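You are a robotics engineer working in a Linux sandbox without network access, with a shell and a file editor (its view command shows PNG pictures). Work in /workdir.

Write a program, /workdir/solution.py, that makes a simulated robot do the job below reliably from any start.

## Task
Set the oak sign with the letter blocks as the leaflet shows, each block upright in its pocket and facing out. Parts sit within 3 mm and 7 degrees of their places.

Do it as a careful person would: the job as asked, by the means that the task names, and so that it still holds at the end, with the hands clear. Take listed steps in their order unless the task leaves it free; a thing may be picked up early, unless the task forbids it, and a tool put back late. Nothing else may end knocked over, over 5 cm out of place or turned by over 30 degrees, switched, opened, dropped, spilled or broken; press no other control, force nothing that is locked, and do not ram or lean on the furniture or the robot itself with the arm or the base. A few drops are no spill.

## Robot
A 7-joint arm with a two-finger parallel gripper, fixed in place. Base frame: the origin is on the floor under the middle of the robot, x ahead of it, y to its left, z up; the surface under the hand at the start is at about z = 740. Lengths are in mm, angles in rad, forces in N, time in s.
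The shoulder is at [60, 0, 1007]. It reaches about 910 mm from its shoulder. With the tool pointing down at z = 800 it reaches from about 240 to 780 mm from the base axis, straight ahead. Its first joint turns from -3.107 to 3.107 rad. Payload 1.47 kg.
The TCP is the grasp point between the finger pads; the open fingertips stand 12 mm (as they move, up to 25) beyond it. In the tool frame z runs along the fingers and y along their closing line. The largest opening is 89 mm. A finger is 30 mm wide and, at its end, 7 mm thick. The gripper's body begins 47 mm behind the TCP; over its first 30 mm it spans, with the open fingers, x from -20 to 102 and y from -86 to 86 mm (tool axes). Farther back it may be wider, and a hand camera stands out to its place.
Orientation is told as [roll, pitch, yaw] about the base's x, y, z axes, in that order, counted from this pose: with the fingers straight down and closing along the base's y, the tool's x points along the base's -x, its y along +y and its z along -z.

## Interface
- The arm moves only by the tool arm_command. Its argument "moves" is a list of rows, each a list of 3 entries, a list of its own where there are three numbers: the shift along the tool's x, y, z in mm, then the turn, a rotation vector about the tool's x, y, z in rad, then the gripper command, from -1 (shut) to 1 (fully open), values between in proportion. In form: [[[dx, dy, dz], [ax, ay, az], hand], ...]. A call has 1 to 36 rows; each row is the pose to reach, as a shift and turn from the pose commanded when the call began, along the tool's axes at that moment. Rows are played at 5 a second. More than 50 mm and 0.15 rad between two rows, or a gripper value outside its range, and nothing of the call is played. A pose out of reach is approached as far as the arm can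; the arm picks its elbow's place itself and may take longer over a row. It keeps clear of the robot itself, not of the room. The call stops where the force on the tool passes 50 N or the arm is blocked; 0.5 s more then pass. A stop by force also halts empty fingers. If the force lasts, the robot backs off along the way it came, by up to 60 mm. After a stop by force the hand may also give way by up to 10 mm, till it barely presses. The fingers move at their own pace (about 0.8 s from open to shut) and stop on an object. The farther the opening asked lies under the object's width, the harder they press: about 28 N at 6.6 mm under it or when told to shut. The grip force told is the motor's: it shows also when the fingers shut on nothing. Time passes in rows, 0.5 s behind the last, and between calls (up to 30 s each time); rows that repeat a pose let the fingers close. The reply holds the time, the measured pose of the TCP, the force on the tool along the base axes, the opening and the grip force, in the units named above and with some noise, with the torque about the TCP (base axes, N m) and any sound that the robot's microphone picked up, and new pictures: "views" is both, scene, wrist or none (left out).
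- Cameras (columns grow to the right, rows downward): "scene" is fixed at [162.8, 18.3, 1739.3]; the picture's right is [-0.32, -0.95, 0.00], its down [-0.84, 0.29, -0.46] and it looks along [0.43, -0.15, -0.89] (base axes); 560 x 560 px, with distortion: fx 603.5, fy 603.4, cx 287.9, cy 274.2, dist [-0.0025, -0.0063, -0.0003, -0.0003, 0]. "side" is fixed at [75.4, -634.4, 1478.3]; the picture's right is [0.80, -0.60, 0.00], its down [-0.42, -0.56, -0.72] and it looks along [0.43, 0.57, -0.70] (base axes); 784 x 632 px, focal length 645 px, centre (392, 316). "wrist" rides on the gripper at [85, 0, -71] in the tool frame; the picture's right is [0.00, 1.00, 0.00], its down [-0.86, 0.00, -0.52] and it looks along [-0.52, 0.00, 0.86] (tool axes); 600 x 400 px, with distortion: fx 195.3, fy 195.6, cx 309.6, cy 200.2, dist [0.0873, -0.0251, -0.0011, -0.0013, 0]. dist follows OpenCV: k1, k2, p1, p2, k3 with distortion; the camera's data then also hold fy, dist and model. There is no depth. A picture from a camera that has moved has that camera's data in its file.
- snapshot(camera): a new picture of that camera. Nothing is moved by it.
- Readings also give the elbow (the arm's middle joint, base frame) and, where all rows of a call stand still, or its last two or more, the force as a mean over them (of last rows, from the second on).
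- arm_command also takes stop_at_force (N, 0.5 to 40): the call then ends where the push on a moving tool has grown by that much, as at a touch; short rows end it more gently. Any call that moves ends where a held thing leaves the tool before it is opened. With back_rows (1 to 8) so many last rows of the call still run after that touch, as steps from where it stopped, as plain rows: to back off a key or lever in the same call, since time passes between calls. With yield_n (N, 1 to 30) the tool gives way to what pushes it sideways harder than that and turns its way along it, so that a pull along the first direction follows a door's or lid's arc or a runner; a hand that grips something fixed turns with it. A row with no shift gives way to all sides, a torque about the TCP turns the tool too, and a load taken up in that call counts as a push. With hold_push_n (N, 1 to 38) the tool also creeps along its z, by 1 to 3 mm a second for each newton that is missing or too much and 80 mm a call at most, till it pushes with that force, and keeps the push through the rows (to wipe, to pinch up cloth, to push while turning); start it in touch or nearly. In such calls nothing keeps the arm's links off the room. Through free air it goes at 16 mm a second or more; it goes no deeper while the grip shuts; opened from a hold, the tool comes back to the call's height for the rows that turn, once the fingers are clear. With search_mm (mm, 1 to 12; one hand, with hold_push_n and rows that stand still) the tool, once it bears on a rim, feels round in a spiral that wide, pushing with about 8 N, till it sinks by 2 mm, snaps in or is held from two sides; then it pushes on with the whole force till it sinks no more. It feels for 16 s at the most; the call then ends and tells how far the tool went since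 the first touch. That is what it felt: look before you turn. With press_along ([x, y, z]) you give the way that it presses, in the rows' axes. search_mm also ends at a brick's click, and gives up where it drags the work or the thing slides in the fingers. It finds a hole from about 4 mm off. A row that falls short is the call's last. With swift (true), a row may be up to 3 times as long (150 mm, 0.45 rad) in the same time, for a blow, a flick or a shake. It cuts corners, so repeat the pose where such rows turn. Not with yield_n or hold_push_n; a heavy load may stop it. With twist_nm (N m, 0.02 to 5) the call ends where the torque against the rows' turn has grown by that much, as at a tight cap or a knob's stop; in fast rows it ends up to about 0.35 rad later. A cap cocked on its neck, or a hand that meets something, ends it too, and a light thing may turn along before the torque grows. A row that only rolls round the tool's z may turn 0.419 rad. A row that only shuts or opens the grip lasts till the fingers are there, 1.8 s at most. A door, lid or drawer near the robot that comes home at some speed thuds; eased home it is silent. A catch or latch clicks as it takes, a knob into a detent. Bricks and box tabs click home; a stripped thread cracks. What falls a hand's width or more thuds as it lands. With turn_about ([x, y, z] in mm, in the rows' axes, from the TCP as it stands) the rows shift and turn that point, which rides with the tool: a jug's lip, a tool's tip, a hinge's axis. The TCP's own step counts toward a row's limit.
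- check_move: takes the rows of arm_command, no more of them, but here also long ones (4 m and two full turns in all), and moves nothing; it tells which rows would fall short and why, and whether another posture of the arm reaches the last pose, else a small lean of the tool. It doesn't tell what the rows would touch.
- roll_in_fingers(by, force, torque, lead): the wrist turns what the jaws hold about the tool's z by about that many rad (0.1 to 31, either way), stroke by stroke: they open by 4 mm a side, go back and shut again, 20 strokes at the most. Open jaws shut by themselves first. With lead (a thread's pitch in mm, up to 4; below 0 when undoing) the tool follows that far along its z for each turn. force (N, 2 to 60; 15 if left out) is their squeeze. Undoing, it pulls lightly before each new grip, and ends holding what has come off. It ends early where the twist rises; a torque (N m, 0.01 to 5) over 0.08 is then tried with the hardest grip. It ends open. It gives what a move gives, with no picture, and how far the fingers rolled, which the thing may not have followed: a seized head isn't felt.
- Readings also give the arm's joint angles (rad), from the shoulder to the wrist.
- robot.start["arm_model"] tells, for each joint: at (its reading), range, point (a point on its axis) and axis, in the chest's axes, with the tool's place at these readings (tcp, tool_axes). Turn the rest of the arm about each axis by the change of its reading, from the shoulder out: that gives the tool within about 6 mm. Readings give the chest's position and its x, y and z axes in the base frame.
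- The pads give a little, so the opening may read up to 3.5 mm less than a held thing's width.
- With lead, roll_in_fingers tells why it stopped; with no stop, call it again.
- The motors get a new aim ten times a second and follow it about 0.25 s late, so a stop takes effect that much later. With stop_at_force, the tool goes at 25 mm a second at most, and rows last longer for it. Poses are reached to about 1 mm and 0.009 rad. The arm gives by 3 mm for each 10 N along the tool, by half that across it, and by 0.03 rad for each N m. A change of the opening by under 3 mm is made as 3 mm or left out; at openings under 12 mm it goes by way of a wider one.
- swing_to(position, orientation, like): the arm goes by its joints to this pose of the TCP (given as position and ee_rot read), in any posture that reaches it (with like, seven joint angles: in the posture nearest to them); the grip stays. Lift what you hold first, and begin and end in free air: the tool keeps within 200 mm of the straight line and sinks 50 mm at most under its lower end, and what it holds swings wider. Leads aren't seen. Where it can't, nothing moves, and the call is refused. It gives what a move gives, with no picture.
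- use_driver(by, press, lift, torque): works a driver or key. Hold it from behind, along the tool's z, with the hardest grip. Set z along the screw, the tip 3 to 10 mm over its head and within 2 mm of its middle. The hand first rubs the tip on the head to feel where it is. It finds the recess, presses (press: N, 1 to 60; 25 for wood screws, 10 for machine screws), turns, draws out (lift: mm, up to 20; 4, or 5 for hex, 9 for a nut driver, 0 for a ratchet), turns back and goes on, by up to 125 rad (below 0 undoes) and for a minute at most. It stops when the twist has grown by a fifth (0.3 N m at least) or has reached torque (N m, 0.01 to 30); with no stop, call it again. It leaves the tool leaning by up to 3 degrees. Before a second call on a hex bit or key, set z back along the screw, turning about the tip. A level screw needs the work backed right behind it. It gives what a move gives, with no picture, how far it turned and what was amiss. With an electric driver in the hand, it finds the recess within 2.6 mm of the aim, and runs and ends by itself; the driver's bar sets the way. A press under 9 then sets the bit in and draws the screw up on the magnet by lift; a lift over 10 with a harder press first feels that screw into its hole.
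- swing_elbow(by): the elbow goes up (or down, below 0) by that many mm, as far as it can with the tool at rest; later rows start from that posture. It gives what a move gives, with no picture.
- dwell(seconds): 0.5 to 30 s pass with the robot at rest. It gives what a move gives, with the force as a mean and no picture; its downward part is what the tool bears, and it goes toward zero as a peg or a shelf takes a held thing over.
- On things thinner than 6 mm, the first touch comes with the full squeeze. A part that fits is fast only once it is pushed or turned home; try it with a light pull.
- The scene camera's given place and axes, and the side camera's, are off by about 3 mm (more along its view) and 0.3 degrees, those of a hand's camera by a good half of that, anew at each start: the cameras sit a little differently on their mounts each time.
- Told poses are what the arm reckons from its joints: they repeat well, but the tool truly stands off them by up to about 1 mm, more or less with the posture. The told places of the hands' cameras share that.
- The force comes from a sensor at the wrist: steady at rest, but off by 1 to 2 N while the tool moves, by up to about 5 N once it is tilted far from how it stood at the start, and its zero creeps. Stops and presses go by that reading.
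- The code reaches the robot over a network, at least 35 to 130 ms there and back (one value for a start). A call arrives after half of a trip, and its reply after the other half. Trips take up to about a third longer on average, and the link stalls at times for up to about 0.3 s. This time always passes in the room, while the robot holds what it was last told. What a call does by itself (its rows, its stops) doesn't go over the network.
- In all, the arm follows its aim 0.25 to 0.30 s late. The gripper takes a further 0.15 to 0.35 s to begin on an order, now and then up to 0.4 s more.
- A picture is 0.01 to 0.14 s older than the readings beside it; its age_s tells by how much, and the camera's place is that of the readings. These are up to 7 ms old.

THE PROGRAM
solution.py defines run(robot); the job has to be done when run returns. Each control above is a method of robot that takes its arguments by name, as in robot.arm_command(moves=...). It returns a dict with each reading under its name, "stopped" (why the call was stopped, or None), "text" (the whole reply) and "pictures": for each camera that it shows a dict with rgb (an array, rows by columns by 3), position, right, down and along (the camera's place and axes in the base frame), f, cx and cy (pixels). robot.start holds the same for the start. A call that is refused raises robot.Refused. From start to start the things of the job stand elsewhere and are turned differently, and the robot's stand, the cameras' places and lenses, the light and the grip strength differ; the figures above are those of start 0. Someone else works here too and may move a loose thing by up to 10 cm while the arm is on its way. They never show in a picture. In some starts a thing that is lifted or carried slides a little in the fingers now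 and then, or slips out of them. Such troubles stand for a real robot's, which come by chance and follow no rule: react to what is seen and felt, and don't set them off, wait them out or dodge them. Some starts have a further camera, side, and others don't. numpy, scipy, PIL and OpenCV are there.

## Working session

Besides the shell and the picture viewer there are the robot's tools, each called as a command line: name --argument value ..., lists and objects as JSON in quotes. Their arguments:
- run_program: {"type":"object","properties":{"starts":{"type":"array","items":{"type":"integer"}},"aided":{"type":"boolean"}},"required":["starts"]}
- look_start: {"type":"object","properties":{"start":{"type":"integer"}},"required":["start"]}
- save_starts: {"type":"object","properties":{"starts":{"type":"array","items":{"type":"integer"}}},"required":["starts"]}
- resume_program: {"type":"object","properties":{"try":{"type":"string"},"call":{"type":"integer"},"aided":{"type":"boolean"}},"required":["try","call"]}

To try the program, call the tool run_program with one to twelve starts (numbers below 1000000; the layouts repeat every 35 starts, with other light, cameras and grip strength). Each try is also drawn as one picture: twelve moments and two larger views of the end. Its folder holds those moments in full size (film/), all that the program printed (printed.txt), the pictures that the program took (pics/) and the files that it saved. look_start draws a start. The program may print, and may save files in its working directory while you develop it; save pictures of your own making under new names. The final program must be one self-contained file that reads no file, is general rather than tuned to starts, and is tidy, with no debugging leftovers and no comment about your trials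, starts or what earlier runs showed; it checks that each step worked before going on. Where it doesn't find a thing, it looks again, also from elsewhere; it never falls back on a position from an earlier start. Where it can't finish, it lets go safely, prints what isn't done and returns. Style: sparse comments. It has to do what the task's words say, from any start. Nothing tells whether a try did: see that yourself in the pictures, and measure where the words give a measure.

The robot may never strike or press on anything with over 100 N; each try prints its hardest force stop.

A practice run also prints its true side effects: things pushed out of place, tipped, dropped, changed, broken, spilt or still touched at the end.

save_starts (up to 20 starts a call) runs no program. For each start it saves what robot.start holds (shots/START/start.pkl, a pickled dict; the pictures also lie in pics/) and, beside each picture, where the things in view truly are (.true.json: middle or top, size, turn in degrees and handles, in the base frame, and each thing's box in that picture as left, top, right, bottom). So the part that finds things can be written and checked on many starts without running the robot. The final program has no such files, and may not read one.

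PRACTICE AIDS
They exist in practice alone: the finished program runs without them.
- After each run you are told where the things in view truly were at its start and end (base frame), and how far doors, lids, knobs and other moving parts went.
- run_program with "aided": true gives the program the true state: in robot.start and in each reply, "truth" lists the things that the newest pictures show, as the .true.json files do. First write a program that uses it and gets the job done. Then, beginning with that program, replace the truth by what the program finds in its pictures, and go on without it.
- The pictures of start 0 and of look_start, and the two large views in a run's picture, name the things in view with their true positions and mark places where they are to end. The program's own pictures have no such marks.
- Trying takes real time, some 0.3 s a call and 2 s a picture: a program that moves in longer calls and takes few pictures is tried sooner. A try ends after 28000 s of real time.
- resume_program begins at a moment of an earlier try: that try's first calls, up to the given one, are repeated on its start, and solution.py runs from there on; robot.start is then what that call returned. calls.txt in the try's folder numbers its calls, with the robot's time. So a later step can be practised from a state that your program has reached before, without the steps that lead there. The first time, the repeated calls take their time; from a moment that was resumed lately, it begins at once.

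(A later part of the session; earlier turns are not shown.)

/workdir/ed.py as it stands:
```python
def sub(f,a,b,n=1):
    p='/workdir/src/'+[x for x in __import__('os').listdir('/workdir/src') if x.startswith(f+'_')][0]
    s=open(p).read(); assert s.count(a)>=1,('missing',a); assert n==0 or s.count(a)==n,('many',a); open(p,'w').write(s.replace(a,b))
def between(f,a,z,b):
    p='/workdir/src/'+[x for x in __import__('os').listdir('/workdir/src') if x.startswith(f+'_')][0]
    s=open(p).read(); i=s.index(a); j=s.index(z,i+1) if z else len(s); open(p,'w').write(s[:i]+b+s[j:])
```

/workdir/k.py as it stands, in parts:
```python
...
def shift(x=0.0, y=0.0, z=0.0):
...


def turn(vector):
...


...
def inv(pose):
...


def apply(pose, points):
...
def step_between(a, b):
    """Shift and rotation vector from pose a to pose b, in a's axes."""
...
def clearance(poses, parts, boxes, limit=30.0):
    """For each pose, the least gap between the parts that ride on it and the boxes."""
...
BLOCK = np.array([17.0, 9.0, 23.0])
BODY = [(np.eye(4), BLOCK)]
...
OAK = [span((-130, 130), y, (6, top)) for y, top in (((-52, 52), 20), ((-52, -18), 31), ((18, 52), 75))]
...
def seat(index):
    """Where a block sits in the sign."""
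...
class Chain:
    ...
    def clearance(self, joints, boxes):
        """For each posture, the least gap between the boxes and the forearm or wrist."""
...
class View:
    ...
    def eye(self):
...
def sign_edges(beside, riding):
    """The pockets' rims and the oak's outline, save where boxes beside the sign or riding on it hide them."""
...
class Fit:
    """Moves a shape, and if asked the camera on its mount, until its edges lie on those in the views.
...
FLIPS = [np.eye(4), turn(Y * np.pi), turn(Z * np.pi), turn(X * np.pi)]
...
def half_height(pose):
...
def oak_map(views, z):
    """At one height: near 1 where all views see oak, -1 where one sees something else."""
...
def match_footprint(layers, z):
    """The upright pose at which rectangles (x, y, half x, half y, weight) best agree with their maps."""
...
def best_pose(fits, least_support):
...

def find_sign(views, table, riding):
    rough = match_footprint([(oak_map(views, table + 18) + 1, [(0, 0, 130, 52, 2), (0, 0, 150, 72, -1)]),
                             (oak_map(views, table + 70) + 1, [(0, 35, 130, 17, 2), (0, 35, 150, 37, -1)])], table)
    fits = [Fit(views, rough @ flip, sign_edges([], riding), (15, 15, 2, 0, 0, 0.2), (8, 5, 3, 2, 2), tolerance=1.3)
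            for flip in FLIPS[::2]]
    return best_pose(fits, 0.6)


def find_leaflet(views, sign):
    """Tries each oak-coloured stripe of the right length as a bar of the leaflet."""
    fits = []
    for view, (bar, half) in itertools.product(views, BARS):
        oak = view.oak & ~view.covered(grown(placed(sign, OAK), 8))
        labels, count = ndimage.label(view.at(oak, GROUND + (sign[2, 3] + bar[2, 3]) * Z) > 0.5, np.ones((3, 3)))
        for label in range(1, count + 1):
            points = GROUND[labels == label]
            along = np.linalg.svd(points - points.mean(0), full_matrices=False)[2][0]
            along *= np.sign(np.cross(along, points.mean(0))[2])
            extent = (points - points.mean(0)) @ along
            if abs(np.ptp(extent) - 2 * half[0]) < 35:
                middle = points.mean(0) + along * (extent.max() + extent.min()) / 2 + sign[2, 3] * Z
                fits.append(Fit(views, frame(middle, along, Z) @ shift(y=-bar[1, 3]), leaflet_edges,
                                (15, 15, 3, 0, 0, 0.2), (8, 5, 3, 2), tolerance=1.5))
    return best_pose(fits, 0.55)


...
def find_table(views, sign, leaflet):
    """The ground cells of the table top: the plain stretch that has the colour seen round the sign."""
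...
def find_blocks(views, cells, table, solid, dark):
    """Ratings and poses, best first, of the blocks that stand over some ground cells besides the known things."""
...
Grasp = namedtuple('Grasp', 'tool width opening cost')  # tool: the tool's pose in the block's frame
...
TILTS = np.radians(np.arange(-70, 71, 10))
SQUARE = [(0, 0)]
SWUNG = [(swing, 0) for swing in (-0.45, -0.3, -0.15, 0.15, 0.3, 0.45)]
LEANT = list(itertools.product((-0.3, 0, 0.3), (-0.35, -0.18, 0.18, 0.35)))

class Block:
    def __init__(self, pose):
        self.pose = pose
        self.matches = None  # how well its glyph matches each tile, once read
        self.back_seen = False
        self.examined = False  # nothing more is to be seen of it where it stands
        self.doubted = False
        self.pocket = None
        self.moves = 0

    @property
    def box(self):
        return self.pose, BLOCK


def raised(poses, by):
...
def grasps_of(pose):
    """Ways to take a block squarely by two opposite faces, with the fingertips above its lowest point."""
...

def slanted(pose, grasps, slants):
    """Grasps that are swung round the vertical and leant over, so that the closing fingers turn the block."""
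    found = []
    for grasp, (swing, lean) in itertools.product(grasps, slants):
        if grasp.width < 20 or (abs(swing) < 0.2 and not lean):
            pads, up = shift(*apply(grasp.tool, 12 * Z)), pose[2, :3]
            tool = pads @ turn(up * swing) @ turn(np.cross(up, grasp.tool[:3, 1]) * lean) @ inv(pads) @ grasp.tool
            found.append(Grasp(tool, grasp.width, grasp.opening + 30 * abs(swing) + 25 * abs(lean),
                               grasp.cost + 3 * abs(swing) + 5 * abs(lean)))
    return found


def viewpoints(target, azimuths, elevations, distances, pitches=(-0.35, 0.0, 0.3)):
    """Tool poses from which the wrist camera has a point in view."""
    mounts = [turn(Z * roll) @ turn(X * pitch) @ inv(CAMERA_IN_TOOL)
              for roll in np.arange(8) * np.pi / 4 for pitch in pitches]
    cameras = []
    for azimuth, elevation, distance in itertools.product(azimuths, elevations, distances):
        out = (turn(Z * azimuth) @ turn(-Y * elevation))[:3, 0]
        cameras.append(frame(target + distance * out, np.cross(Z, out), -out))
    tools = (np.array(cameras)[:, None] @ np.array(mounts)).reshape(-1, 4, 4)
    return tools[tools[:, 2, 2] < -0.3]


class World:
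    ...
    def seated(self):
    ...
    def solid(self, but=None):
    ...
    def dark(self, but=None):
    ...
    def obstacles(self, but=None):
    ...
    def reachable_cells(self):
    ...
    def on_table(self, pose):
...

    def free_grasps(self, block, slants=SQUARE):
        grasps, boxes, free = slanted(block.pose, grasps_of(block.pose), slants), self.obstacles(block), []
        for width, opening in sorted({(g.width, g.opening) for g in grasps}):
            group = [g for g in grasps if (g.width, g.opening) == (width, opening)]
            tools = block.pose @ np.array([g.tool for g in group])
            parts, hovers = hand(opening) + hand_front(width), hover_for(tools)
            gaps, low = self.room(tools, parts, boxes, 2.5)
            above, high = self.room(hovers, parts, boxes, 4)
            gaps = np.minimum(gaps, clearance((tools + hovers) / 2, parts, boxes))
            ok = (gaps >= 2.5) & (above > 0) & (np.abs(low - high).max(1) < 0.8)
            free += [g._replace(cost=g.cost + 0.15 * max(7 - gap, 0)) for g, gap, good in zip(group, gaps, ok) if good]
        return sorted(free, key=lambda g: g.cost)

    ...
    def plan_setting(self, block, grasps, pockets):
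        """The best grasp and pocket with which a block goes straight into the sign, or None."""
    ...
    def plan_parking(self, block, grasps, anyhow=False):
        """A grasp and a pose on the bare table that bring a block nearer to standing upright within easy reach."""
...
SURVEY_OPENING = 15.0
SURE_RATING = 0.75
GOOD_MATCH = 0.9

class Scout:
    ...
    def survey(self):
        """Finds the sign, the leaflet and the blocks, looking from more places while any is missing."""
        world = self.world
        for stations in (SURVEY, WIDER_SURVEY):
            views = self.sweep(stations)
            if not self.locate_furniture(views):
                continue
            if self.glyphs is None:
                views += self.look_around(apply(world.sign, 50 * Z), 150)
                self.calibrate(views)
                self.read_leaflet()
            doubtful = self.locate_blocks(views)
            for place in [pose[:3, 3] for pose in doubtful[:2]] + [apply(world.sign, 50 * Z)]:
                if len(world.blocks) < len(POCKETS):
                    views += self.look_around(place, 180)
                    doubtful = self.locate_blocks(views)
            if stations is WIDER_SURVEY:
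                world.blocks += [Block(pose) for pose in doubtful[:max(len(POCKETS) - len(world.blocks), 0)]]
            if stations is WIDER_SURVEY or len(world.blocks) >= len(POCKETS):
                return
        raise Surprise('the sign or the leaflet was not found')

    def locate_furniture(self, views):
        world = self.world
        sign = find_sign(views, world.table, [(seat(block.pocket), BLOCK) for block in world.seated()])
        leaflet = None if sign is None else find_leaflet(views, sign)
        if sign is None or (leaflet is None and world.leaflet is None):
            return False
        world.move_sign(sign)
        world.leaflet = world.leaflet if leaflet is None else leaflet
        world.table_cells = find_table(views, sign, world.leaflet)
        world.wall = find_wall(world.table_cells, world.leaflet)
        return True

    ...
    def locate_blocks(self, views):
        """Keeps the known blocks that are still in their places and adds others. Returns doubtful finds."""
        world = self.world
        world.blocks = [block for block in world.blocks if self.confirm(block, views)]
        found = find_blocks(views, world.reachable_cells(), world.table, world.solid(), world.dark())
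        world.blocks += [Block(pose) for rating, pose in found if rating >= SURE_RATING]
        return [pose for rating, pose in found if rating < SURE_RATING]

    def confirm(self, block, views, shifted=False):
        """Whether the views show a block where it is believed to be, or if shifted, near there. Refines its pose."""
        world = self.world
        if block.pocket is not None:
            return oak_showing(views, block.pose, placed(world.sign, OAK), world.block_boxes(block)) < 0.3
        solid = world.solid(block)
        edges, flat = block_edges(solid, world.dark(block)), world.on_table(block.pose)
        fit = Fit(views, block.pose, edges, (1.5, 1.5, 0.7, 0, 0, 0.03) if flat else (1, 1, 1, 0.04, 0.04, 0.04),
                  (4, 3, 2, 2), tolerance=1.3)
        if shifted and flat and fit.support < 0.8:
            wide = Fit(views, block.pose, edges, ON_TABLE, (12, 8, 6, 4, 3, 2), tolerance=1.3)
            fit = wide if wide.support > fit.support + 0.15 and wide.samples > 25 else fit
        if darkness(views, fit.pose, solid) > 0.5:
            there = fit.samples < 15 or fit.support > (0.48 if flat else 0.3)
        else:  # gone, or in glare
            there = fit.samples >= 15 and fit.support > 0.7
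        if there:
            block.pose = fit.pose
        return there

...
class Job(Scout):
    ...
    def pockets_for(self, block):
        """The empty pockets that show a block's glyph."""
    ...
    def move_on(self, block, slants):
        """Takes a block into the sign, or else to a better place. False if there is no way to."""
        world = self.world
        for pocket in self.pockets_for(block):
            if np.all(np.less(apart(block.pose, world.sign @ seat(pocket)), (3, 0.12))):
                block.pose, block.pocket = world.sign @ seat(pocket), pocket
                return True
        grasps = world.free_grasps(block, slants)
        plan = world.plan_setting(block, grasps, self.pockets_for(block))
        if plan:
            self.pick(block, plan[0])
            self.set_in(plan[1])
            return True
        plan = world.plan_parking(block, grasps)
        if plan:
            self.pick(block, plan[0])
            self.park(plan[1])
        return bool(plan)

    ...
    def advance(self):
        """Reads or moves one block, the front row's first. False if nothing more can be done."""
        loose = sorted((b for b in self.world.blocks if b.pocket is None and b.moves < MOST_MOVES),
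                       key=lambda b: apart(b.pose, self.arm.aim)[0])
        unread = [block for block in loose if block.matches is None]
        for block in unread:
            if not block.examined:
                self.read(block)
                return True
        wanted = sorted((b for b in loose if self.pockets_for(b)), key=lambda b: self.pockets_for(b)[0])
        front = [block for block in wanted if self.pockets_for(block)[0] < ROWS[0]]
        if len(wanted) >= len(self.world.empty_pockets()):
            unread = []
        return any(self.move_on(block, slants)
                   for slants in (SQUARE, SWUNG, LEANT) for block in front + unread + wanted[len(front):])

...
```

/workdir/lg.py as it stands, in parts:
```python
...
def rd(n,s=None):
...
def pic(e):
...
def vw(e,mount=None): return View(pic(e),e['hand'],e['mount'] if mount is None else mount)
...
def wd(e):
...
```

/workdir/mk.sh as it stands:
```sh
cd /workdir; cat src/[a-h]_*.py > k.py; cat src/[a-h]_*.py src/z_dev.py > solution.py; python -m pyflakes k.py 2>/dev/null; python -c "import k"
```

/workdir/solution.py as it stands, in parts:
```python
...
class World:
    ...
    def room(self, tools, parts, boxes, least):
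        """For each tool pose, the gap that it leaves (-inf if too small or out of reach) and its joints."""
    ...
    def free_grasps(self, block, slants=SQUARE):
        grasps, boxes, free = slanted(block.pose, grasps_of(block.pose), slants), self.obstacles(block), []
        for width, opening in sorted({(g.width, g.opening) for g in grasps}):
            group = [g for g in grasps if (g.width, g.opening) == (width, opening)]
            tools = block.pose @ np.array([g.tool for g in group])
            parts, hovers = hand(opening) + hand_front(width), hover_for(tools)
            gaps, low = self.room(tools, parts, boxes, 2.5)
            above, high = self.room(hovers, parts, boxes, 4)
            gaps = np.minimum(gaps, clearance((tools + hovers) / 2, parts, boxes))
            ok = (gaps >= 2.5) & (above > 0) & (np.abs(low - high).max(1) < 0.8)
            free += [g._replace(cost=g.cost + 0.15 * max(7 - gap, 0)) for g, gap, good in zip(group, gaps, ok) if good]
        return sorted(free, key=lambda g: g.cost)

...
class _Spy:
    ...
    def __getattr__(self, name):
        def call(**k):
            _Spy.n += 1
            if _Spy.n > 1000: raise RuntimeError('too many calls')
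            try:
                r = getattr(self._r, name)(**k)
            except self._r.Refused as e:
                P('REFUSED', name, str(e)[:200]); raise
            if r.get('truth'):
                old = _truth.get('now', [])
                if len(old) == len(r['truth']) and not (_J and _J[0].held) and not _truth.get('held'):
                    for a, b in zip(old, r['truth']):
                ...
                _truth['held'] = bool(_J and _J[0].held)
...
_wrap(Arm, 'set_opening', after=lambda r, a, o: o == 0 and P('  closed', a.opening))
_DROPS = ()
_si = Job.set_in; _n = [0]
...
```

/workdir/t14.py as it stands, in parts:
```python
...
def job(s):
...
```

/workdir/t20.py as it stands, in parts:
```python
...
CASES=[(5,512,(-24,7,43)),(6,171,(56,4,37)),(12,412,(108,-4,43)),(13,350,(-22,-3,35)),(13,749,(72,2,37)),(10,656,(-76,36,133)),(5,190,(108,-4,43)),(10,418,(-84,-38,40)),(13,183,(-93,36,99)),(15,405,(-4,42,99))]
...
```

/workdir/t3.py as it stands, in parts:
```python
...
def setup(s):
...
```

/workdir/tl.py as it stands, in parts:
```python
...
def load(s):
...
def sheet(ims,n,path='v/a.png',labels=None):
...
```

```bash
cd /workdir && tail -22 runs/011_start11/log.txt | cut -c1-200; cat > t22.py <<'E'
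from t14 import *
L=rd(11,11); j=job(11); e=L[94]; views=[vw(x,e['mount']) for x in L[94:101]]
j.world=w=wd(e); w.chain=j.arm.chain
riding=[(seat(b.pocket),BLOCK) for b in w.seated()]
rough = match_footprint([(oak_map(views, w.table + 18) + 1, [(0, 0, 130, 52, 2), (0, 0, 150, 72, -1)]),
                             (oak_map(views, w.table + 70) + 1, [(0, 35, 130, 17, 2), (0, 35, 150, 37, -1)])], w.table)
print(step_between(w.sign,rough))
for r in (rough,rough@FLIPS[2],w.sign):
    f=Fit(views, r, sign_edges([], riding), (15, 15, 2, 0, 0, 0.2), (8, 5, 3, 2, 2), tolerance=1.3); print(f.support,f.samples,step_between(w.sign,f.pose))
sheet([pic(x)['rgb'] for x in L[94:100]],3)
E
python t22.py
```

```text
1094 c569 fit confirm [112] sup 0.93 42 [-0.31 -0.81 0.77 0. 0. 0.13] ERR [-0.1 -0.6 0.5] -0 t0
1095 c570 closed 34.30
1097 c571 PARK (600.0 -140.0 762.4 y-59.5 z1.00)
1104 c576 fit measure_hold [113] sup 0.83 24 [-0. 1.14 0.73 -0.02 0. -0. ] ERR [ 0.6 -0.2 0.6] 3 t1
1104 c577 stopped stopped in row 15: the force on the tool changed b [ 595.8 -142.8 788.9] [-0.7 -0.8 0.5]
1108 c577 release at (600.3 -140.2 763.5 y-59.5 z1.00) ERR [ 1.3 -0.2 0.5] 3 t1 [-0.7 -0.8 0.5]
1111 c580 fit confirm [114] sup 1.00 28 [-0.45 -0.4 0.18 0. 0. -0.91] ERR [ 0.7 -0.1 -0.4] 1 t0
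1111 c580 PICK E (599.7 -140.1 762.6 y-60.4 z1.00) w 18.00 32.00 cost 1.07 tilt 0.00 [-0. -0. 33.]
1118 c585 fit confirm [115] sup 1.00 54 [ 0.14 0.59 0.19 0. 0. -0.69] ERR [ 1.3 0.1 -0.3] -0 t0
1121 c587 fit confirm [116] sup 1.00 54 [-0.31 -0.13 0.16 0. 0. -0.17] ERR [ 1. 0.3 -0.1] -0 t0
1123 c588 closed 18.00
1124 c589 SET 4
1136 c595 fit set_in [117] sup 1.00 37 [-0.22 -1.29 -0.06 0. 0. 0.01] ERR [ 0.3 0.3 -37.2] -0 t0
1136 c595 fit measure_hold [117] sup 1.00 27 [ 0.21 -0.35 -0.64 -0. -0.07 -0. ] ERR [ 0.9 0.8 -0.6] -0 t0
1142 c597 stopped stopped in row 9: the force on the tool changed by [341.9 183.4 815.4] [-0.9 -0.4 1.3]
1145 c597 release at (342.4 183.8 782.4 y-167.0 z1.00) ERR [ 0.4 0.8 -0.6] -0 t0 [-0.9 -0.4 1.3]
1148 c600 set done True
1190 c635 fit find_sign [123, 124, 125] sup 0.85 372 [ 1.84 -6.87 1.77 0. 0. 1.12] ERR [ 0.8 -0.7 -35.9] 0 t0
1190 c635 fit find_sign [123, 124, 125] sup 0.60 425 [-1.44 6.42 2.07 0. 0. 1.22] ERR [ 1.3 -1. -35.6] -180 t0
1190 c635 found
1190 c635 blocks 11
1190 c635 END cpu 140.26
[-345.32   30.54   -1.72   -0.     -0.     -2.04]
0.20272572402044292 587 [-347.31   25.6    -3.7    -0.     -0.     -2.03]
0.1555891238670695 662 [-348.43   23.67   -2.61    0.      0.      1.11]
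0.7878787878787878 198 [ 0.42 -0.44 -0.55  0.    0.    0.  ]
```

View /workdir/v/a.png

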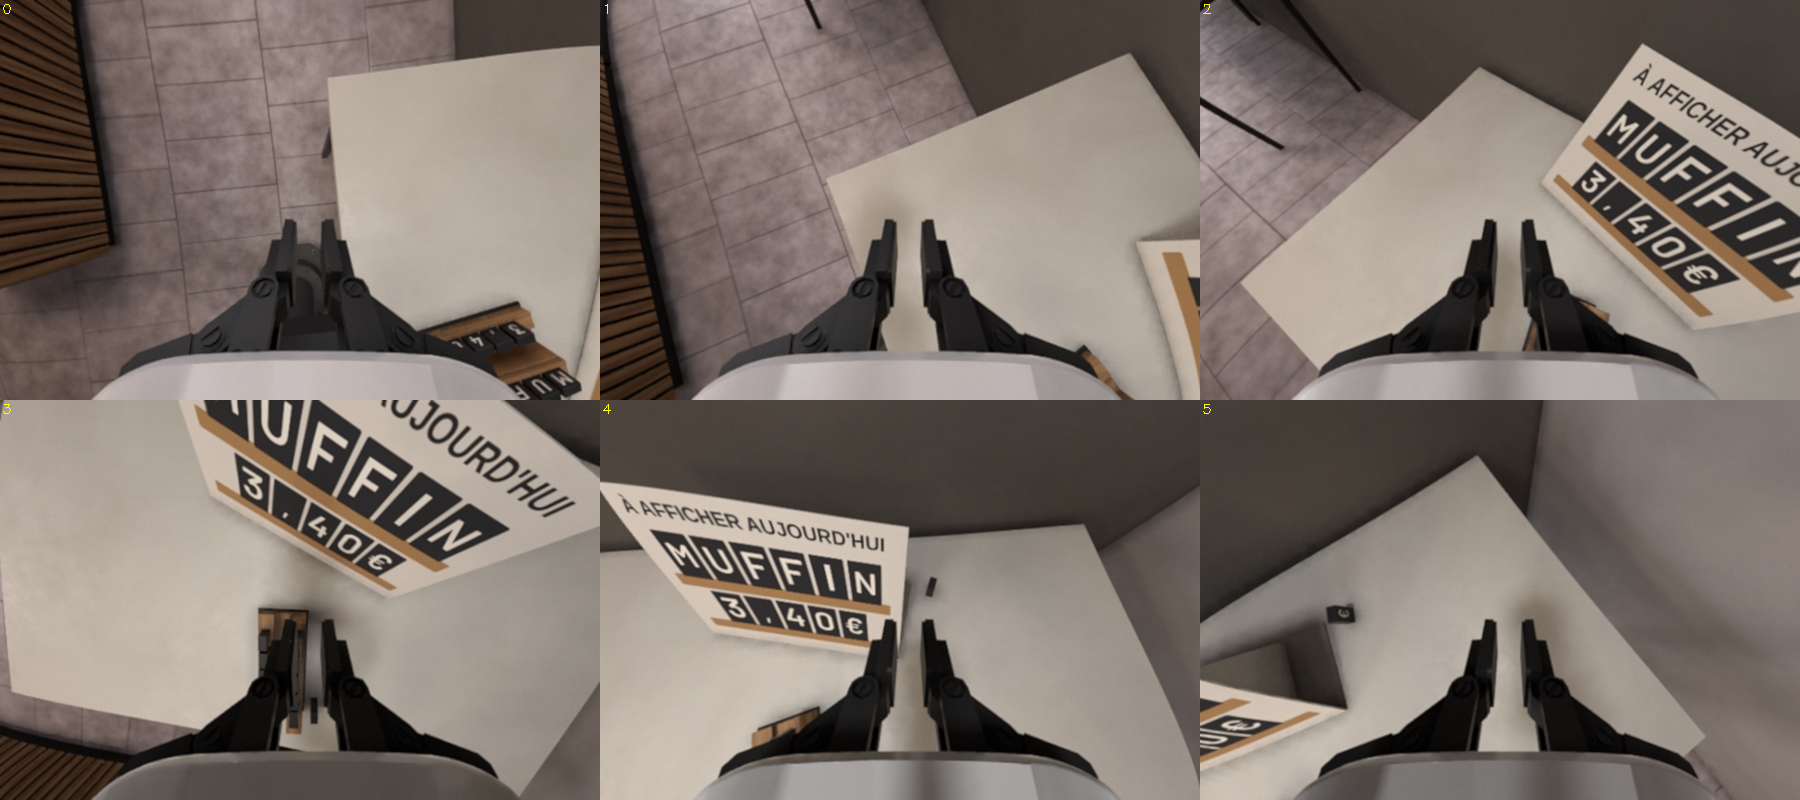

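```bash
cd /workdir && grep -n "find_sign" runs/011_start11/log.txt | cut -c1-160
```

```text
1: 19 c16 fit find_sign [4, 5, 6] sup 0.92 1720 [ 1.99 -2.54 0.25 0. 0. 0.96] ERR [ 1.5 0.1 -36.8] -0 t0
2: 19 c16 fit find_sign [4, 5, 6] sup 0.30 1818 [-1.47 0.71 2.91 0. 0. 1.72] ERR [ 2.4 -1.6 -34.1] -179 t0
119: 609 c322 fit find_sign [61, 62, 63] sup 0.94 777 [ 2.65 -2.61 0.12 0. 0. 1.03] ERR [ 0.9 0. -37.5] 0 t0
120: 609 c322 fit find_sign [61, 62, 63] sup 0.29 1207 [-0.21 -0.18 -5.93 0. 0. 1.01] ERR [ 3.8 -2.2 -43.6] -180 t0
175: 844 c454 fit find_sign [87, 88, 89] sup 0.88 459 [ 1.84 -6.96 1.72 0. 0. 1.11] ERR [ 0.8 -0.6 -35.9] 0 t0
176: 844 c454 fit find_sign [87, 88, 89] sup 0.42 748 [-1.72 6.25 2.23 0. 0. 1.28] ERR [ 1. -1.2 -35.4] -180 t0
181: 960 c512 fit find_sign [98, 99, 100] sup 0.88 841 [ 2.69 -2.57 0.42 0. 0. 1.08] ERR [ 0.8 -0. -37.2] 0 t0
182: 960 c512 fit find_sign [98, 99, 100] sup 0.42 1135 [-2.73 1.76 1.62 0. 0. 1.2 ] ERR [ 1. -0.8 -36. ] -180 t0
231:1190 c635 fit find_sign [123, 124, 125] sup 0.85 372 [ 1.84 -6.87 1.77 0. 0. 1.12] ERR [ 0.8 -0.7 -35.9] 0 t0
232:1190 c635 fit find_sign [123, 124, 125] sup 0.60 425 [-1.44 6.42 2.07 0. 0. 1.22] ERR [ 1.3 -1. -35.6] -180 t0
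```

```bash
cd /workdir && cat > t23.py <<'E'
from t14 import *
from t20 import CASES
import k as K
for k_ in map(int,sys.argv[1:]):
    e,pose=pickle.load(open('/tmp/case%d.pkl'%k_,'rb')); s=CASES[k_][0]
    j=job(s); j.world=w=wd(e); w.chain=j.arm.chain
    L=rd(12,s); w.table_cells=find_table([vw(x,e['mount']) for x in L[:7]],w.sign,w.leaflet)
    w.blocks=[b for b in w.blocks if np.linalg.norm(b.pose[:3,3]-pose[:3,3])>10]
    b=Block(pose); w.blocks.append(b)
    rel=inv(w.sign)@pose
    print(k_,rel[:3,3].round(),rel[:3,:3].round(2).tolist(),'seated',sorted(x.pocket for x in w.seated()))
    for n,sl in enumerate(getattr(K,'SLANTS',(SQUARE,SWUNG,LEANT))):
        t0=time.time(); g=w.free_grasps(b,sl); p=w.plan_parking(b,g) if g else None
        print('   ',n,len(g),p and (p[0].width,round(p[0].cost,2),(rel@p[0].tool)[:3,3].round(),(rel@p[0].tool)[:3,2].round(2),p[1][2,:3].round(1)),'%.1fs'%(time.time()-t0))
        if p: break
E
OMP_NUM_THREADS=1 python t23.py 0 1 2 3 4 5 6 7 8 9
```

```text
0 [-24.   7.  43.] [[1.0, 0.0, -0.01], [0.0, -1.0, 0.01], [-0.01, -0.01, -1.0]] seated [0, 1, 2, 3, 5]
    0 0 None 0.3s
    1 0 None 1.2s
    2 0 None 1.8s
1 [55.  3. 38.] [[-0.01, -0.13, -0.99], [-0.02, -0.99, 0.13], [-1.0, 0.02, 0.0]] seated [0]
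    0 0 None 0.7s
    1 2 (np.float64(46.0), np.float64(3.02), array([ 54., -10.,  58.]), array([-0.01,  0.5 , -0.87]), array([-1.,  0.,  0.])) 2.5s
2 [108.  -6.  44.] [[-0.99, 0.13, 0.02], [-0.13, -0.99, 0.07], [0.03, 0.06, 1.0]] seated [0, 1, 2, 3, 4]
    0 0 None 0.3s
    1 14 (np.float64(34.0), np.float64(1.7), array([109.,  -6.,  65.]), array([-0.03,  0.  , -1.  ]), array([0., 0., 1.])) 1.1s
3 [-23.  -1.  35.] [[0.01, 0.02, -1.0], [-0.94, 0.34, -0.0], [0.34, 0.94, 0.02]] seated [0, 1, 2, 3, 4]
    0 4 (np.float64(46.0), np.float64(2.14), array([-22.,  -4.,  57.]), array([-0.02,  0.17, -0.98]), array([1., 0., 0.])) 0.7s
4 [71.  3. 37.] [[0.02, -0.09, 1.0], [0.02, 1.0, 0.09], [-1.0, 0.01, 0.02]] seated [0, 1, 2, 3, 4, 6, 7, 8]
    0 0 None 1.0s
    1 0 None 3.6s
    2 0 None 5.3s
5 [-76.  37. 133.] [[-0.93, 0.37, 0.0], [-0.37, -0.93, 0.01], [0.0, 0.01, 1.0]] seated [0, 1, 2, 3, 4, 5, 6]
    0 323 (np.float64(18.0), np.float64(0.27), array([-77.,  37., 154.]), array([ 0.  , -0.01, -1.  ]), array([0., 0., 1.])) 0.6s
6 [108.  -5.  44.] [[0.99, -0.11, -0.0], [0.11, 0.99, 0.04], [-0.0, -0.04, 1.0]] seated [0]
    0 28 (np.float64(34.0), np.float64(1.22), array([108.,  -5.,  65.]), array([-0., -0., -1.]), array([0., 0., 1.])) 0.3s
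7 [-84. -38.  41.] [[-0.85, -0.03, 0.53], [0.53, 0.02, 0.85], [-0.03, 1.0, 0.0]] seated [1, 2, 3, 4]
    0 35 (np.float64(34.0), np.float64(2.79), array([-94., -53.,  63.]), array([ 0.29,  0.41, -0.87]), array([-0.,  0., -1.])) 0.4s
8 [-89.  33.  98.] [[0.93, -0.36, 0.02], [0.36, 0.93, -0.02], [-0.01, 0.03, 1.0]] seated [0]
    0 263 (np.float64(18.0), np.float64(0.3), array([-88.,  32., 119.]), array([-0.01,  0.03, -1.  ]), array([0., 0., 1.])) 0.4s
9 [-3. 43. 97.] [[-0.06, 1.0, 0.01], [1.0, 0.06, -0.01], [-0.01, 0.01, -1.0]] seated [0, 1, 2, 3, 4]
    0 447 (np.float64(18.0), np.float64(0.27), array([ -3.,  43., 118.]), array([ 0.01,  0.  , -1.  ]), array([-0.,  0., -1.])) 0.4s
```

```bash
cd /workdir && cp -r src src_012 && cat > e1.py <<'E'
from ed import *
between('g','SQUARE = [','\n\nclass Block','''SLANTS = [  # swing, lean and slide of a grasp, from square to the last resort
    [(0, 0, 0)],
    list(itertools.product((-0.45, -0.3, -0.15, 0.15, 0.3, 0.45), [0], [0])),
    list(itertools.product((-0.3, 0, 0.3), (-0.35, -0.18, 0.18, 0.35), [0])),
    list(itertools.product(np.arange(-6, 7) / 10, [0], (-10, -6, -2, 2, 6, 10)))]
''')
between('g','def slanted','def viewpoints','''def slanted(pose, grasps, slants):
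    """Grasps that are swung round the vertical, leant over or slid aside; the closing fingers turn the block."""
    found, up = [], pose[2, :3]
    for grasp, (swing, lean, slide) in itertools.product(grasps, slants):
        if grasp.tool[:3, 2] @ up < -0.9 if slide else grasp.width < 20 or (abs(swing) < 0.2 and not lean):
            pads = shift(*apply(grasp.tool, 12 * Z))
            slant = pads @ turn(up * swing) @ turn(np.cross(up, grasp.tool[:3, 1]) * lean) @ inv(pads)
            found.append(Grasp(slant @ grasp.tool @ shift(slide), grasp.width, grasp.opening + 30 * abs(swing) + 25 * abs(lean),
                               grasp.cost + 3 * abs(swing) + 5 * abs(lean) + 0.04 * abs(slide)))
    return found


''')
sub('g','def free_grasps(self, block, slants=SQUARE):','def free_grasps(self, block, slants):')
sub('h','''        return any(self.move_on(block, slants)
                   for slants in (SQUARE, SWUNG, LEANT) for block in front + unread + wanted[len(front):])''',
'''        blocks = front + unread + wanted[len(front):]
        in_the_way = [block for block in blocks if not self.world.on_table(block.pose)]
        return any(self.move_on(block, slants) for group in (in_the_way, [b for b in blocks if b not in in_the_way])
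                   for slants in SLANTS for block in group)''')
sub('h','''        grasps = world.free_grasps(block, slants)
        plan = world.plan_setting(block, grasps, self.pockets_for(block))
''','''        if pockets and block.pose[2, 2] > 0.5 and world.on_table(block.pose) \\
                and not world.plan_setting(block, grasps_of(block.pose), pockets):
            return False
        grasps = world.free_grasps(block, slants)
        plan = world.plan_setting(block, grasps, pockets)
''')
sub('h','''        world = self.world
        for pocket in self.pockets_for(block):
''','''        world, pockets = self.world, self.pockets_for(block)
        for pocket in pockets:
''')
between('h','        found = find_blocks(views','    def confirm','''        doubtful = []
        for rating, pose in find_blocks(views, world.reachable_cells(), world.table, world.solid(), world.dark()):
            seen_closely = sum(np.linalg.norm(view.eye - pose[:3, 3]) < 260 for view in views) > 1
            if rating > 0.65 if seen_closely else rating > 0.75 and world.on_table(pose):
                world.blocks.append(Block(pose))
            else:
                doubtful.append(pose)
        return doubtful

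''')
sub('h','SURE_RATING = 0.75\n','')
between('e','def find_sign','def find_leaflet','''def find_sign(views, table, last_seen, riding):
    rough = match_footprint([(oak_map(views, table + 18) + 1, [(0, 0, 130, 52, 2), (0, 0, 150, 72, -1)]),
                             (oak_map(views, table + 70) + 1, [(0, 35, 130, 17, 2), (0, 35, 150, 37, -1)])], table)
    fits = [Fit(views, guess, sign_edges([], riding), (15, 15, 2, 0, 0, 0.2), (8, 5, 3, 2, 2), tolerance=1.3)
            for guess in (rough, rough @ FLIPS[2], last_seen) if guess is not None]
    return best_pose(fits, 0.6)


''')
sub('h','find_sign(views, world.table, [','find_sign(views, world.table, world.sign, [')
E
python e1.py && sh mk.sh && OMP_NUM_THREADS=1 python t23.py 0 1 2 3 4; cat t10.py | head -60
```

```text
0 [-24.   7.  43.] [[1.0, 0.0, -0.01], [0.0, -1.0, 0.01], [-0.01, -0.01, -1.0]] seated [0, 1, 2, 3, 5]
from t3 import *
import sys
def tl(p): return round(np.degrees(np.arccos(np.clip(-p[2,2],-1,1))))
rng=np.random.default_rng(int(sys.argv[1]))
for n in range(int(sys.argv[2])):
    s=rng.integers(35); d,w=setup(s); b=w.blocks[0]
    while True:
        rest=[turn(-X*np.pi/2),turn(X*np.pi/2),turn(Y*np.pi/2),turn(Y*np.pi)][n%4]
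        c=w.blocks[rng.integers(1,11)].pose[:2,3]+rng.normal(0,70,2)
        b.pose=shift(*c,740+half_height(rest))@turn(Z*rng.uniform(0,7))@rest
        if clearance([raised(b.pose,3)],[(np.eye(4),BLOCK)],w.obstacles(b))[0]>2: break
    w.blocks=[b]
    b.matches=np.zeros(11); out=[]; t=time.time()
    for it in range(5):
        gs=w.free_grasps(b)
        if w.plan_setting(b,gs,[7]): out.append('SET'); break
        for sl in (SQUARE,SWUNG,LEANT):
            p=w.plan_parking(b,w.free_grasps(b,sl))
            if p: break
        if not p: out.append('FAIL %d'%len(gs)); break
        g=p[0]; out.append('w%d/%d %d>%d c%.1f z%.0f'%(g.width,g.opening,tl(b.pose@g.tool),tl(p[1]@g.tool),g.cost,p[1][2,2])); b.pose=p[1]
    print(s,n%4,'r%.0f'%np.hypot(c[0]-60,c[1]),out,'%.0fs'%(time.time()-t),flush=True)Traceback (most recent call last):
  File "/workdir/t23.py", line 12, in <module>
    for n,sl in enumerate(getattr(K,'SLANTS',(SQUARE,SWUNG,LEANT))):
                                              ^^^^^^
NameError: name 'SQUARE' is not defined
```

```bash
cd /workdir && sed -i "s/getattr(K,'SLANTS',(SQUARE,SWUNG,LEANT))/SLANTS/" t23.py && sed -i "s/(SQUARE,SWUNG,LEANT)/SLANTS/; s/free_grasps(b)/free_grasps(b,SLANTS[0])/" t10.py t3.py && cat t3.py && cat > t24.py <<'E'
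from t3 import *
import sys
rng=np.random.default_rng(int(sys.argv[1]))
for n in range(int(sys.argv[2])):
    s=rng.integers(35); d,w=setup(s); w.blocks=[]
    m=rng.integers(1,11)
    for p in range(m):
        b=Block(w.sign@seat(p)); b.pocket=p; w.blocks.append(b)
    kind=n%4
    while True:
        rest=[np.eye(4),turn(Y*np.pi/2),turn(X*np.pi/2),turn(X*np.pi/2)][kind]
        yaw=rng.uniform(0,np.pi); r=turn(Z*yaw)@rest
        if kind==3: r=turn(-X*rng.uniform(0.3,0.9))@turn(Z*rng.integers(2)*np.pi/2)@rest
        rel=shift(rng.uniform(-100,100),rng.uniform(-20,12),20+half_height(r))@r
        c=clearance([raised(w.sign@rel,0.3)],BODY,w.obstacles())[0]
        if c>0 and (kind<3 or clearance([rel],BODY,OAK[1:2])[0]<0.5): break
    b=Block(w.sign@rel); w.blocks.append(b); t=time.time()
    for i,sl in enumerate(SLANTS):
        gs=w.free_grasps(b,sl); p=w.plan_parking(b,gs)
        if p: break
    print(s,'m',m,['stand','side','flat','lean'][kind],rel[:3,3].round(),'yaw %.0f'%np.degrees(yaw) if kind<3 else rel[2,:3].round(2),'stage',i,len(gs),p and 'w%d/%d c%.1f'%(p[0].width,p[0].opening,p[0].cost),'%.0fs'%(time.time()-t),flush=True)
E
export OMP_NUM_THREADS=1; (python t23.py 0 4; python t24.py 1 12) > /tmp/a.txt 2>&1 & timeout 560 python t24.py 0 16; wait; cat /tmp/a.txt
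```

```text
from k import *
from tl import load,pickle
import time,sys
L=pickle.load(open('leaf.pkl','rb'))
def T(t): return shift(*t['centre'])@turn(Z*np.radians(t['yaw']))
def setup(s):
    d,th=load(s); ch=Chain(d); w=World(ch)
    w.sign=T([t for t in th if 'oak' in t['name']][0]); w.sign[2,3]=740
    w.leaflet=L[s].copy(); w.leaflet[2,3]=740
    w.blocks=[Block(T(t)) for t in th if 'block' in t['name']]
    P=np.array([b.pose[:2,3] for b in w.blocks]+[w.sign[:2,3]])
    m=np.zeros(GROUND.shape[:2],np.uint8)
    ij=((P-GROUND[0,0,:2])/CELL).round().astype(np.int32)
    cv2.fillConvexPoly(m,cv2.convexHull(ij[:,::-1].copy()),1)
    w.table_cells=ndimage.binary_dilation(m,iterations=20); w.wall=w.leaflet@shift(y=105) if s!=11 else shift(935,0,740)@turn(-Z*np.pi/2)
    return d,w
if __name__=='__main__':
  for s in map(int,sys.argv[1:]):
    d,w=setup(s); t0=time.time()
    rng=np.random.default_rng(s); order=rng.permutation(11)
    want={id(b):int(p) for b,p in zip(w.blocks,order)}
    at=tool_pose(d); out=[]
    def go(goal,parts,but,tag):
        global at
        r=w.route(at,goal,parts,but)
        if r is None: out.append('NOROUTE-'+tag)
        at=goal
    # viewpoints
    nv=[]
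    for b in w.blocks:
        c=0
        for side in (b.pose,b.pose@FLIPS[2]):
            face = face_of(side)
            tools = viewpoints(face[:3, 3], heading(side) + np.arange(12) * np.pi / 6, (0.6, 0.85, 1.1), (135, 170, 220))
            sight = face[:3, 3] - (tools @ CAMERA_IN_TOOL)[:, :3, 3]
            sharp = 195 * (sight @ face[:3, 1]) / (sight ** 2).sum(1); good=sharp>0.6
            v=w.best_viewpoint(tools[good],-sharp[good],raster(face, (15, 20), 10).reshape(-1, 3),hand(89),w.chain.solve(at)[0][0],b)
            if v is not None: c+=1; go(v,hand(89),None,'view')
        nv.append(c); b.matches=np.zeros(11)
    t1=time.time()
    for it in range(40):
        loose=sorted((b for b in w.blocks if b.pocket is None),key=lambda b:want[id(b)])
        done=False
        for b in loose:
            gs=w.free_grasps(b,SLANTS[0]); p=w.plan_setting(b,gs,[want[id(b)]])
            if p:
                g=p[0]; tool=b.pose@g.tool
                go(hover_for(tool),hand(g.opening),None,'pick'); 
                go(w.over_pocket(p[1])@g.tool,hand(18)+[(inv(g.tool),BLOCK)],b,'set')
                b.pose=w.sign@seat(p[1]); b.pocket=p[1]; at=hover_for(b.pose@g.tool)
                out.append('%d(%d,%.1f)'%(p[1],round(np.degrees(np.arccos(min(1,-g.tool[2,2])))),g.cost)); done=True;break
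            p=w.plan_parking(b,gs); sk=''
            if not p: p=w.plan_parking(b,w.free_grasps(b,SWUNG)); sk='S'
            if not p: p=w.plan_parking(b,w.free_grasps(b,LEANT)); sk='L'
            if p and b.setbacks<2:
                g=p[0]; tool=b.pose@g.tool; b.setbacks+=1
                go(hover_for(tool),hand(g.opening),None,'ppick')
                go(raised(p[1]@squared(g.tool),62),hand(g.width)+[(inv(g.tool),BLOCK)],b,'park')
                b.pose=p[1]; at=hover_for(b.pose@squared(g.tool))
                out.append('P%s%d(%d,w%d,%d)'%(sk,want[id(b)],round(np.degrees(np.arccos(min(1,-g.tool[2,2])))),g.width,g.opening)); done=True;break
        if not done: break
    print(s,len(w.blocks),''.join(map(str,nv)),' '.join(out),'LEFT' if loose else '',[(b.pose[:2,3].round().tolist(),round(np.degrees(heading(b.pose)))) for b in loose] or '','%.0fs %.0fs'%(t1-t0,time.time()-t1),flush=True)
29 m 7 stand [83. -1. 43.] yaw 146 stage 3 32 w34/66 c3.1 8s
33 m 8 side [-75.   1.  37.] yaw 5 stage 3 9 w46/63 c2.1 26s
18 m 7 flat [87.  0. 29.] yaw 89 stage 3 0 None 5s
34 m 1 lean [  6. -11.  37.] [-0.56  0.83  0.  ] stage 0 52 w46/60 c1.5 1s
31 m 8 stand [91.  2. 43.] yaw 29 stage 3 64 w34/63 c2.8 6s
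16 m 4 side [-94.  -6.  37.] yaw 6 stage 0 10 w46/60 c1.7 1s
4 m 9 flat [-68.   1.  29.] yaw 90 stage 3 0 None 8s
2 m 5 lean [38. -4. 35.] [-0.39  0.92  0.  ] stage 0 2 w46/60 c1.9 1s
11 m 5 stand [83.  3. 43.] yaw 168 stage 3 38 w34/54 c2.1 6s
25 m 1 side [-83.   1.  37.] yaw 174 stage 3 70 w46/63 c2.0 14s
11 m 8 flat [-69.   0.  29.] yaw 90 stage 3 0 None 8s
13 m 10 lean [-23.  -4.  35.] [-0.39  0.92  0.  ] stage 0 2 w46/60 c1.8 1s
16 m 3 stand [-13.  -8.  43.] yaw 1 stage 3 32 w34/48 c1.5 5s
24 m 2 side [41. -6. 37.] yaw 2 stage 0 19 w46/60 c1.4 1s
28 m 9 flat [77.  0. 29.] yaw 88 stage 3 0 None 8s
4 m 5 lean [-86.  -3.  35.] [-0.37  0.93  0.  ] stage 0 1 w46/60 c1.9 1s
0 [-24.   7.  43.] [[1.0, 0.0, -0.01], [0.0, -1.0, 0.01], [-0.01, -0.01, -1.0]] seated [0, 1, 2, 3, 5]
    0 0 None 0.3s
    1 0 None 1.1s
    2 0 None 1.7s
    3 7 (np.float64(34.0), np.float64(1.66), array([-24.,  -3.,  64.]), array([-0.01, -0.  , -1.  ]), array([-0.,  0., -1.])) 4.3s
4 [71.  3. 37.] [[0.02, -0.09, 1.0], [0.02, 1.0, 0.09], [-1.0, 0.01, 0.02]] seated [0, 1, 2, 3, 4, 6, 7, 8]
    0 0 None 0.8s
    1 0 None 2.9s
    2 0 None 5.7s
    3 8 (np.float64(46.0), np.float64(2.22), array([71., -5., 62.]), array([ 0.02, -0.  , -1.  ]), array([-1.,  0.,  0.])) 11.7s
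16 m 6 stand [29.  3. 43.] yaw 1 stage 3 26 w34/48 c1.5 7s
14 m 9 side [25.  2. 37.] yaw 175 stage 3 14 w46/63 c2.2 28s
21 m 6 flat [-7. -1. 29.] yaw 90 stage 3 0 None 7s
10 m 2 lean [-80.  -6.  35.] [-0.42  0.91  0.  ] stage 0 4 w46/60 c1.7 1s
3 m 4 stand [51. -6. 43.] yaw 9 stage 1 8 w34/52 c1.8 1s
19 m 7 side [-82.   2.  37.] yaw 6 stage 3 38 w46/63 c2.1 23s
23 m 3 flat [35.  0. 29.] yaw 91 stage 3 0 None 6s
32 m 5 lean [-21.  -3.  34.] [-0.36  0.93  0.  ] stage 0 2 w46/60 c1.9 1s
2 m 3 stand [93.  6. 43.] yaw 8 stage 3 15 w34/51 c1.9 5s
2 m 9 side [-79.  -1.  37.] yaw 172 stage 1 8 w46/64 c2.1 4s
13 m 9 flat [-49.   0.  29.] yaw 89 stage 3 0 None 9s
18 m 3 lean [ 44. -13.  38.] [0.   0.89 0.45] stage 3 31 w34/57 c3.0 6s
```

```bash
cd /workdir && cat > e1.py <<'E'
from ed import *
sub('g','''self.obstacles(block), []
        for width''','''self.obstacles(block), []
        least = 1.2 if slants is SLANTS[-1] else 2.5
        for width''')
sub('g','gaps, low = self.room(tools, parts, boxes, 2.5)','gaps, low = self.room(tools, parts, boxes, least)')
sub('g','ok = (gaps >= 2.5)','ok = (gaps >= least)')
sub('g','(-10, -6, -2, 2, 6, 10)','(-10, -7, -4, -1, 1, 4, 7, 10)')
sub('z','_Spy.n > 1000','_Spy.n > 1400')
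E
python e1.py; sh mk.sh; export OMP_NUM_THREADS=1; sed -i 's/kind=n%4/kind=int(sys.argv[3]) if len(sys.argv)>3 else n%4/' t24.py; python t24.py 1 6 2 > /tmp/a.txt 2>&1 & timeout 560 python t24.py 0 8 3; wait; cat /tmp/a.txt;  sed -i 's/^_DROPS = ()/_DROPS = (2, 7, 12); _SEED = 0/' solution.py
```

```text
29 m 7 lean [17. -2. 35.] [-0.37  0.93  0.  ] stage 0 2 w46/60 c1.9 1s
10 m 8 lean [13. -4. 35.] [-0.4   0.92  0.  ] stage 0 2 w46/60 c1.8 1s
30 m 7 lean [-34.  -2.  35.] [-0.37  0.93  0.  ] stage 0 1 w46/60 c1.9 1s
28 m 3 lean [ 52. -13.  39.] [-0.77  0.64  0.  ] stage 1 3 w46/64 c2.2 4s
2 m 9 lean [96. -6. 35.] [-0.42  0.91  0.  ] stage 0 2 w46/60 c1.8 1s
21 m 7 lean [61. -6. 35.] [-0.43  0.9   0.  ] stage 0 4 w46/60 c1.7 1s
26 m 3 lean [46. -8. 37.] [0.   0.93 0.37] stage 0 1 w34/48 c2.1 1s
19 m 2 lean [ 84. -16.  41.] [0.  0.8 0.6] stage 0 181 w34/48 c1.4 1s
16 m 6 flat [-36.  -0.  29.] yaw 92 stage 3 4 w46/60 c2.4 11s
27 m 6 flat [-40.   0.  29.] yaw 90 stage 0 2 w46/60 c2.2 0s
1 m 6 flat [-7. -1. 29.] yaw 90 stage 3 22 w46/60 c2.0 12s
10 m 2 flat [35.  0. 29.] yaw 91 stage 3 22 w46/60 c2.2 6s
32 m 5 flat [-49.   0.  29.] yaw 89 stage 3 10 w46/60 c2.2 8s
18 m 3 flat [-74.  -0.  29.] yaw 89 stage 3 2 w46/60 c2.4 7s
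```

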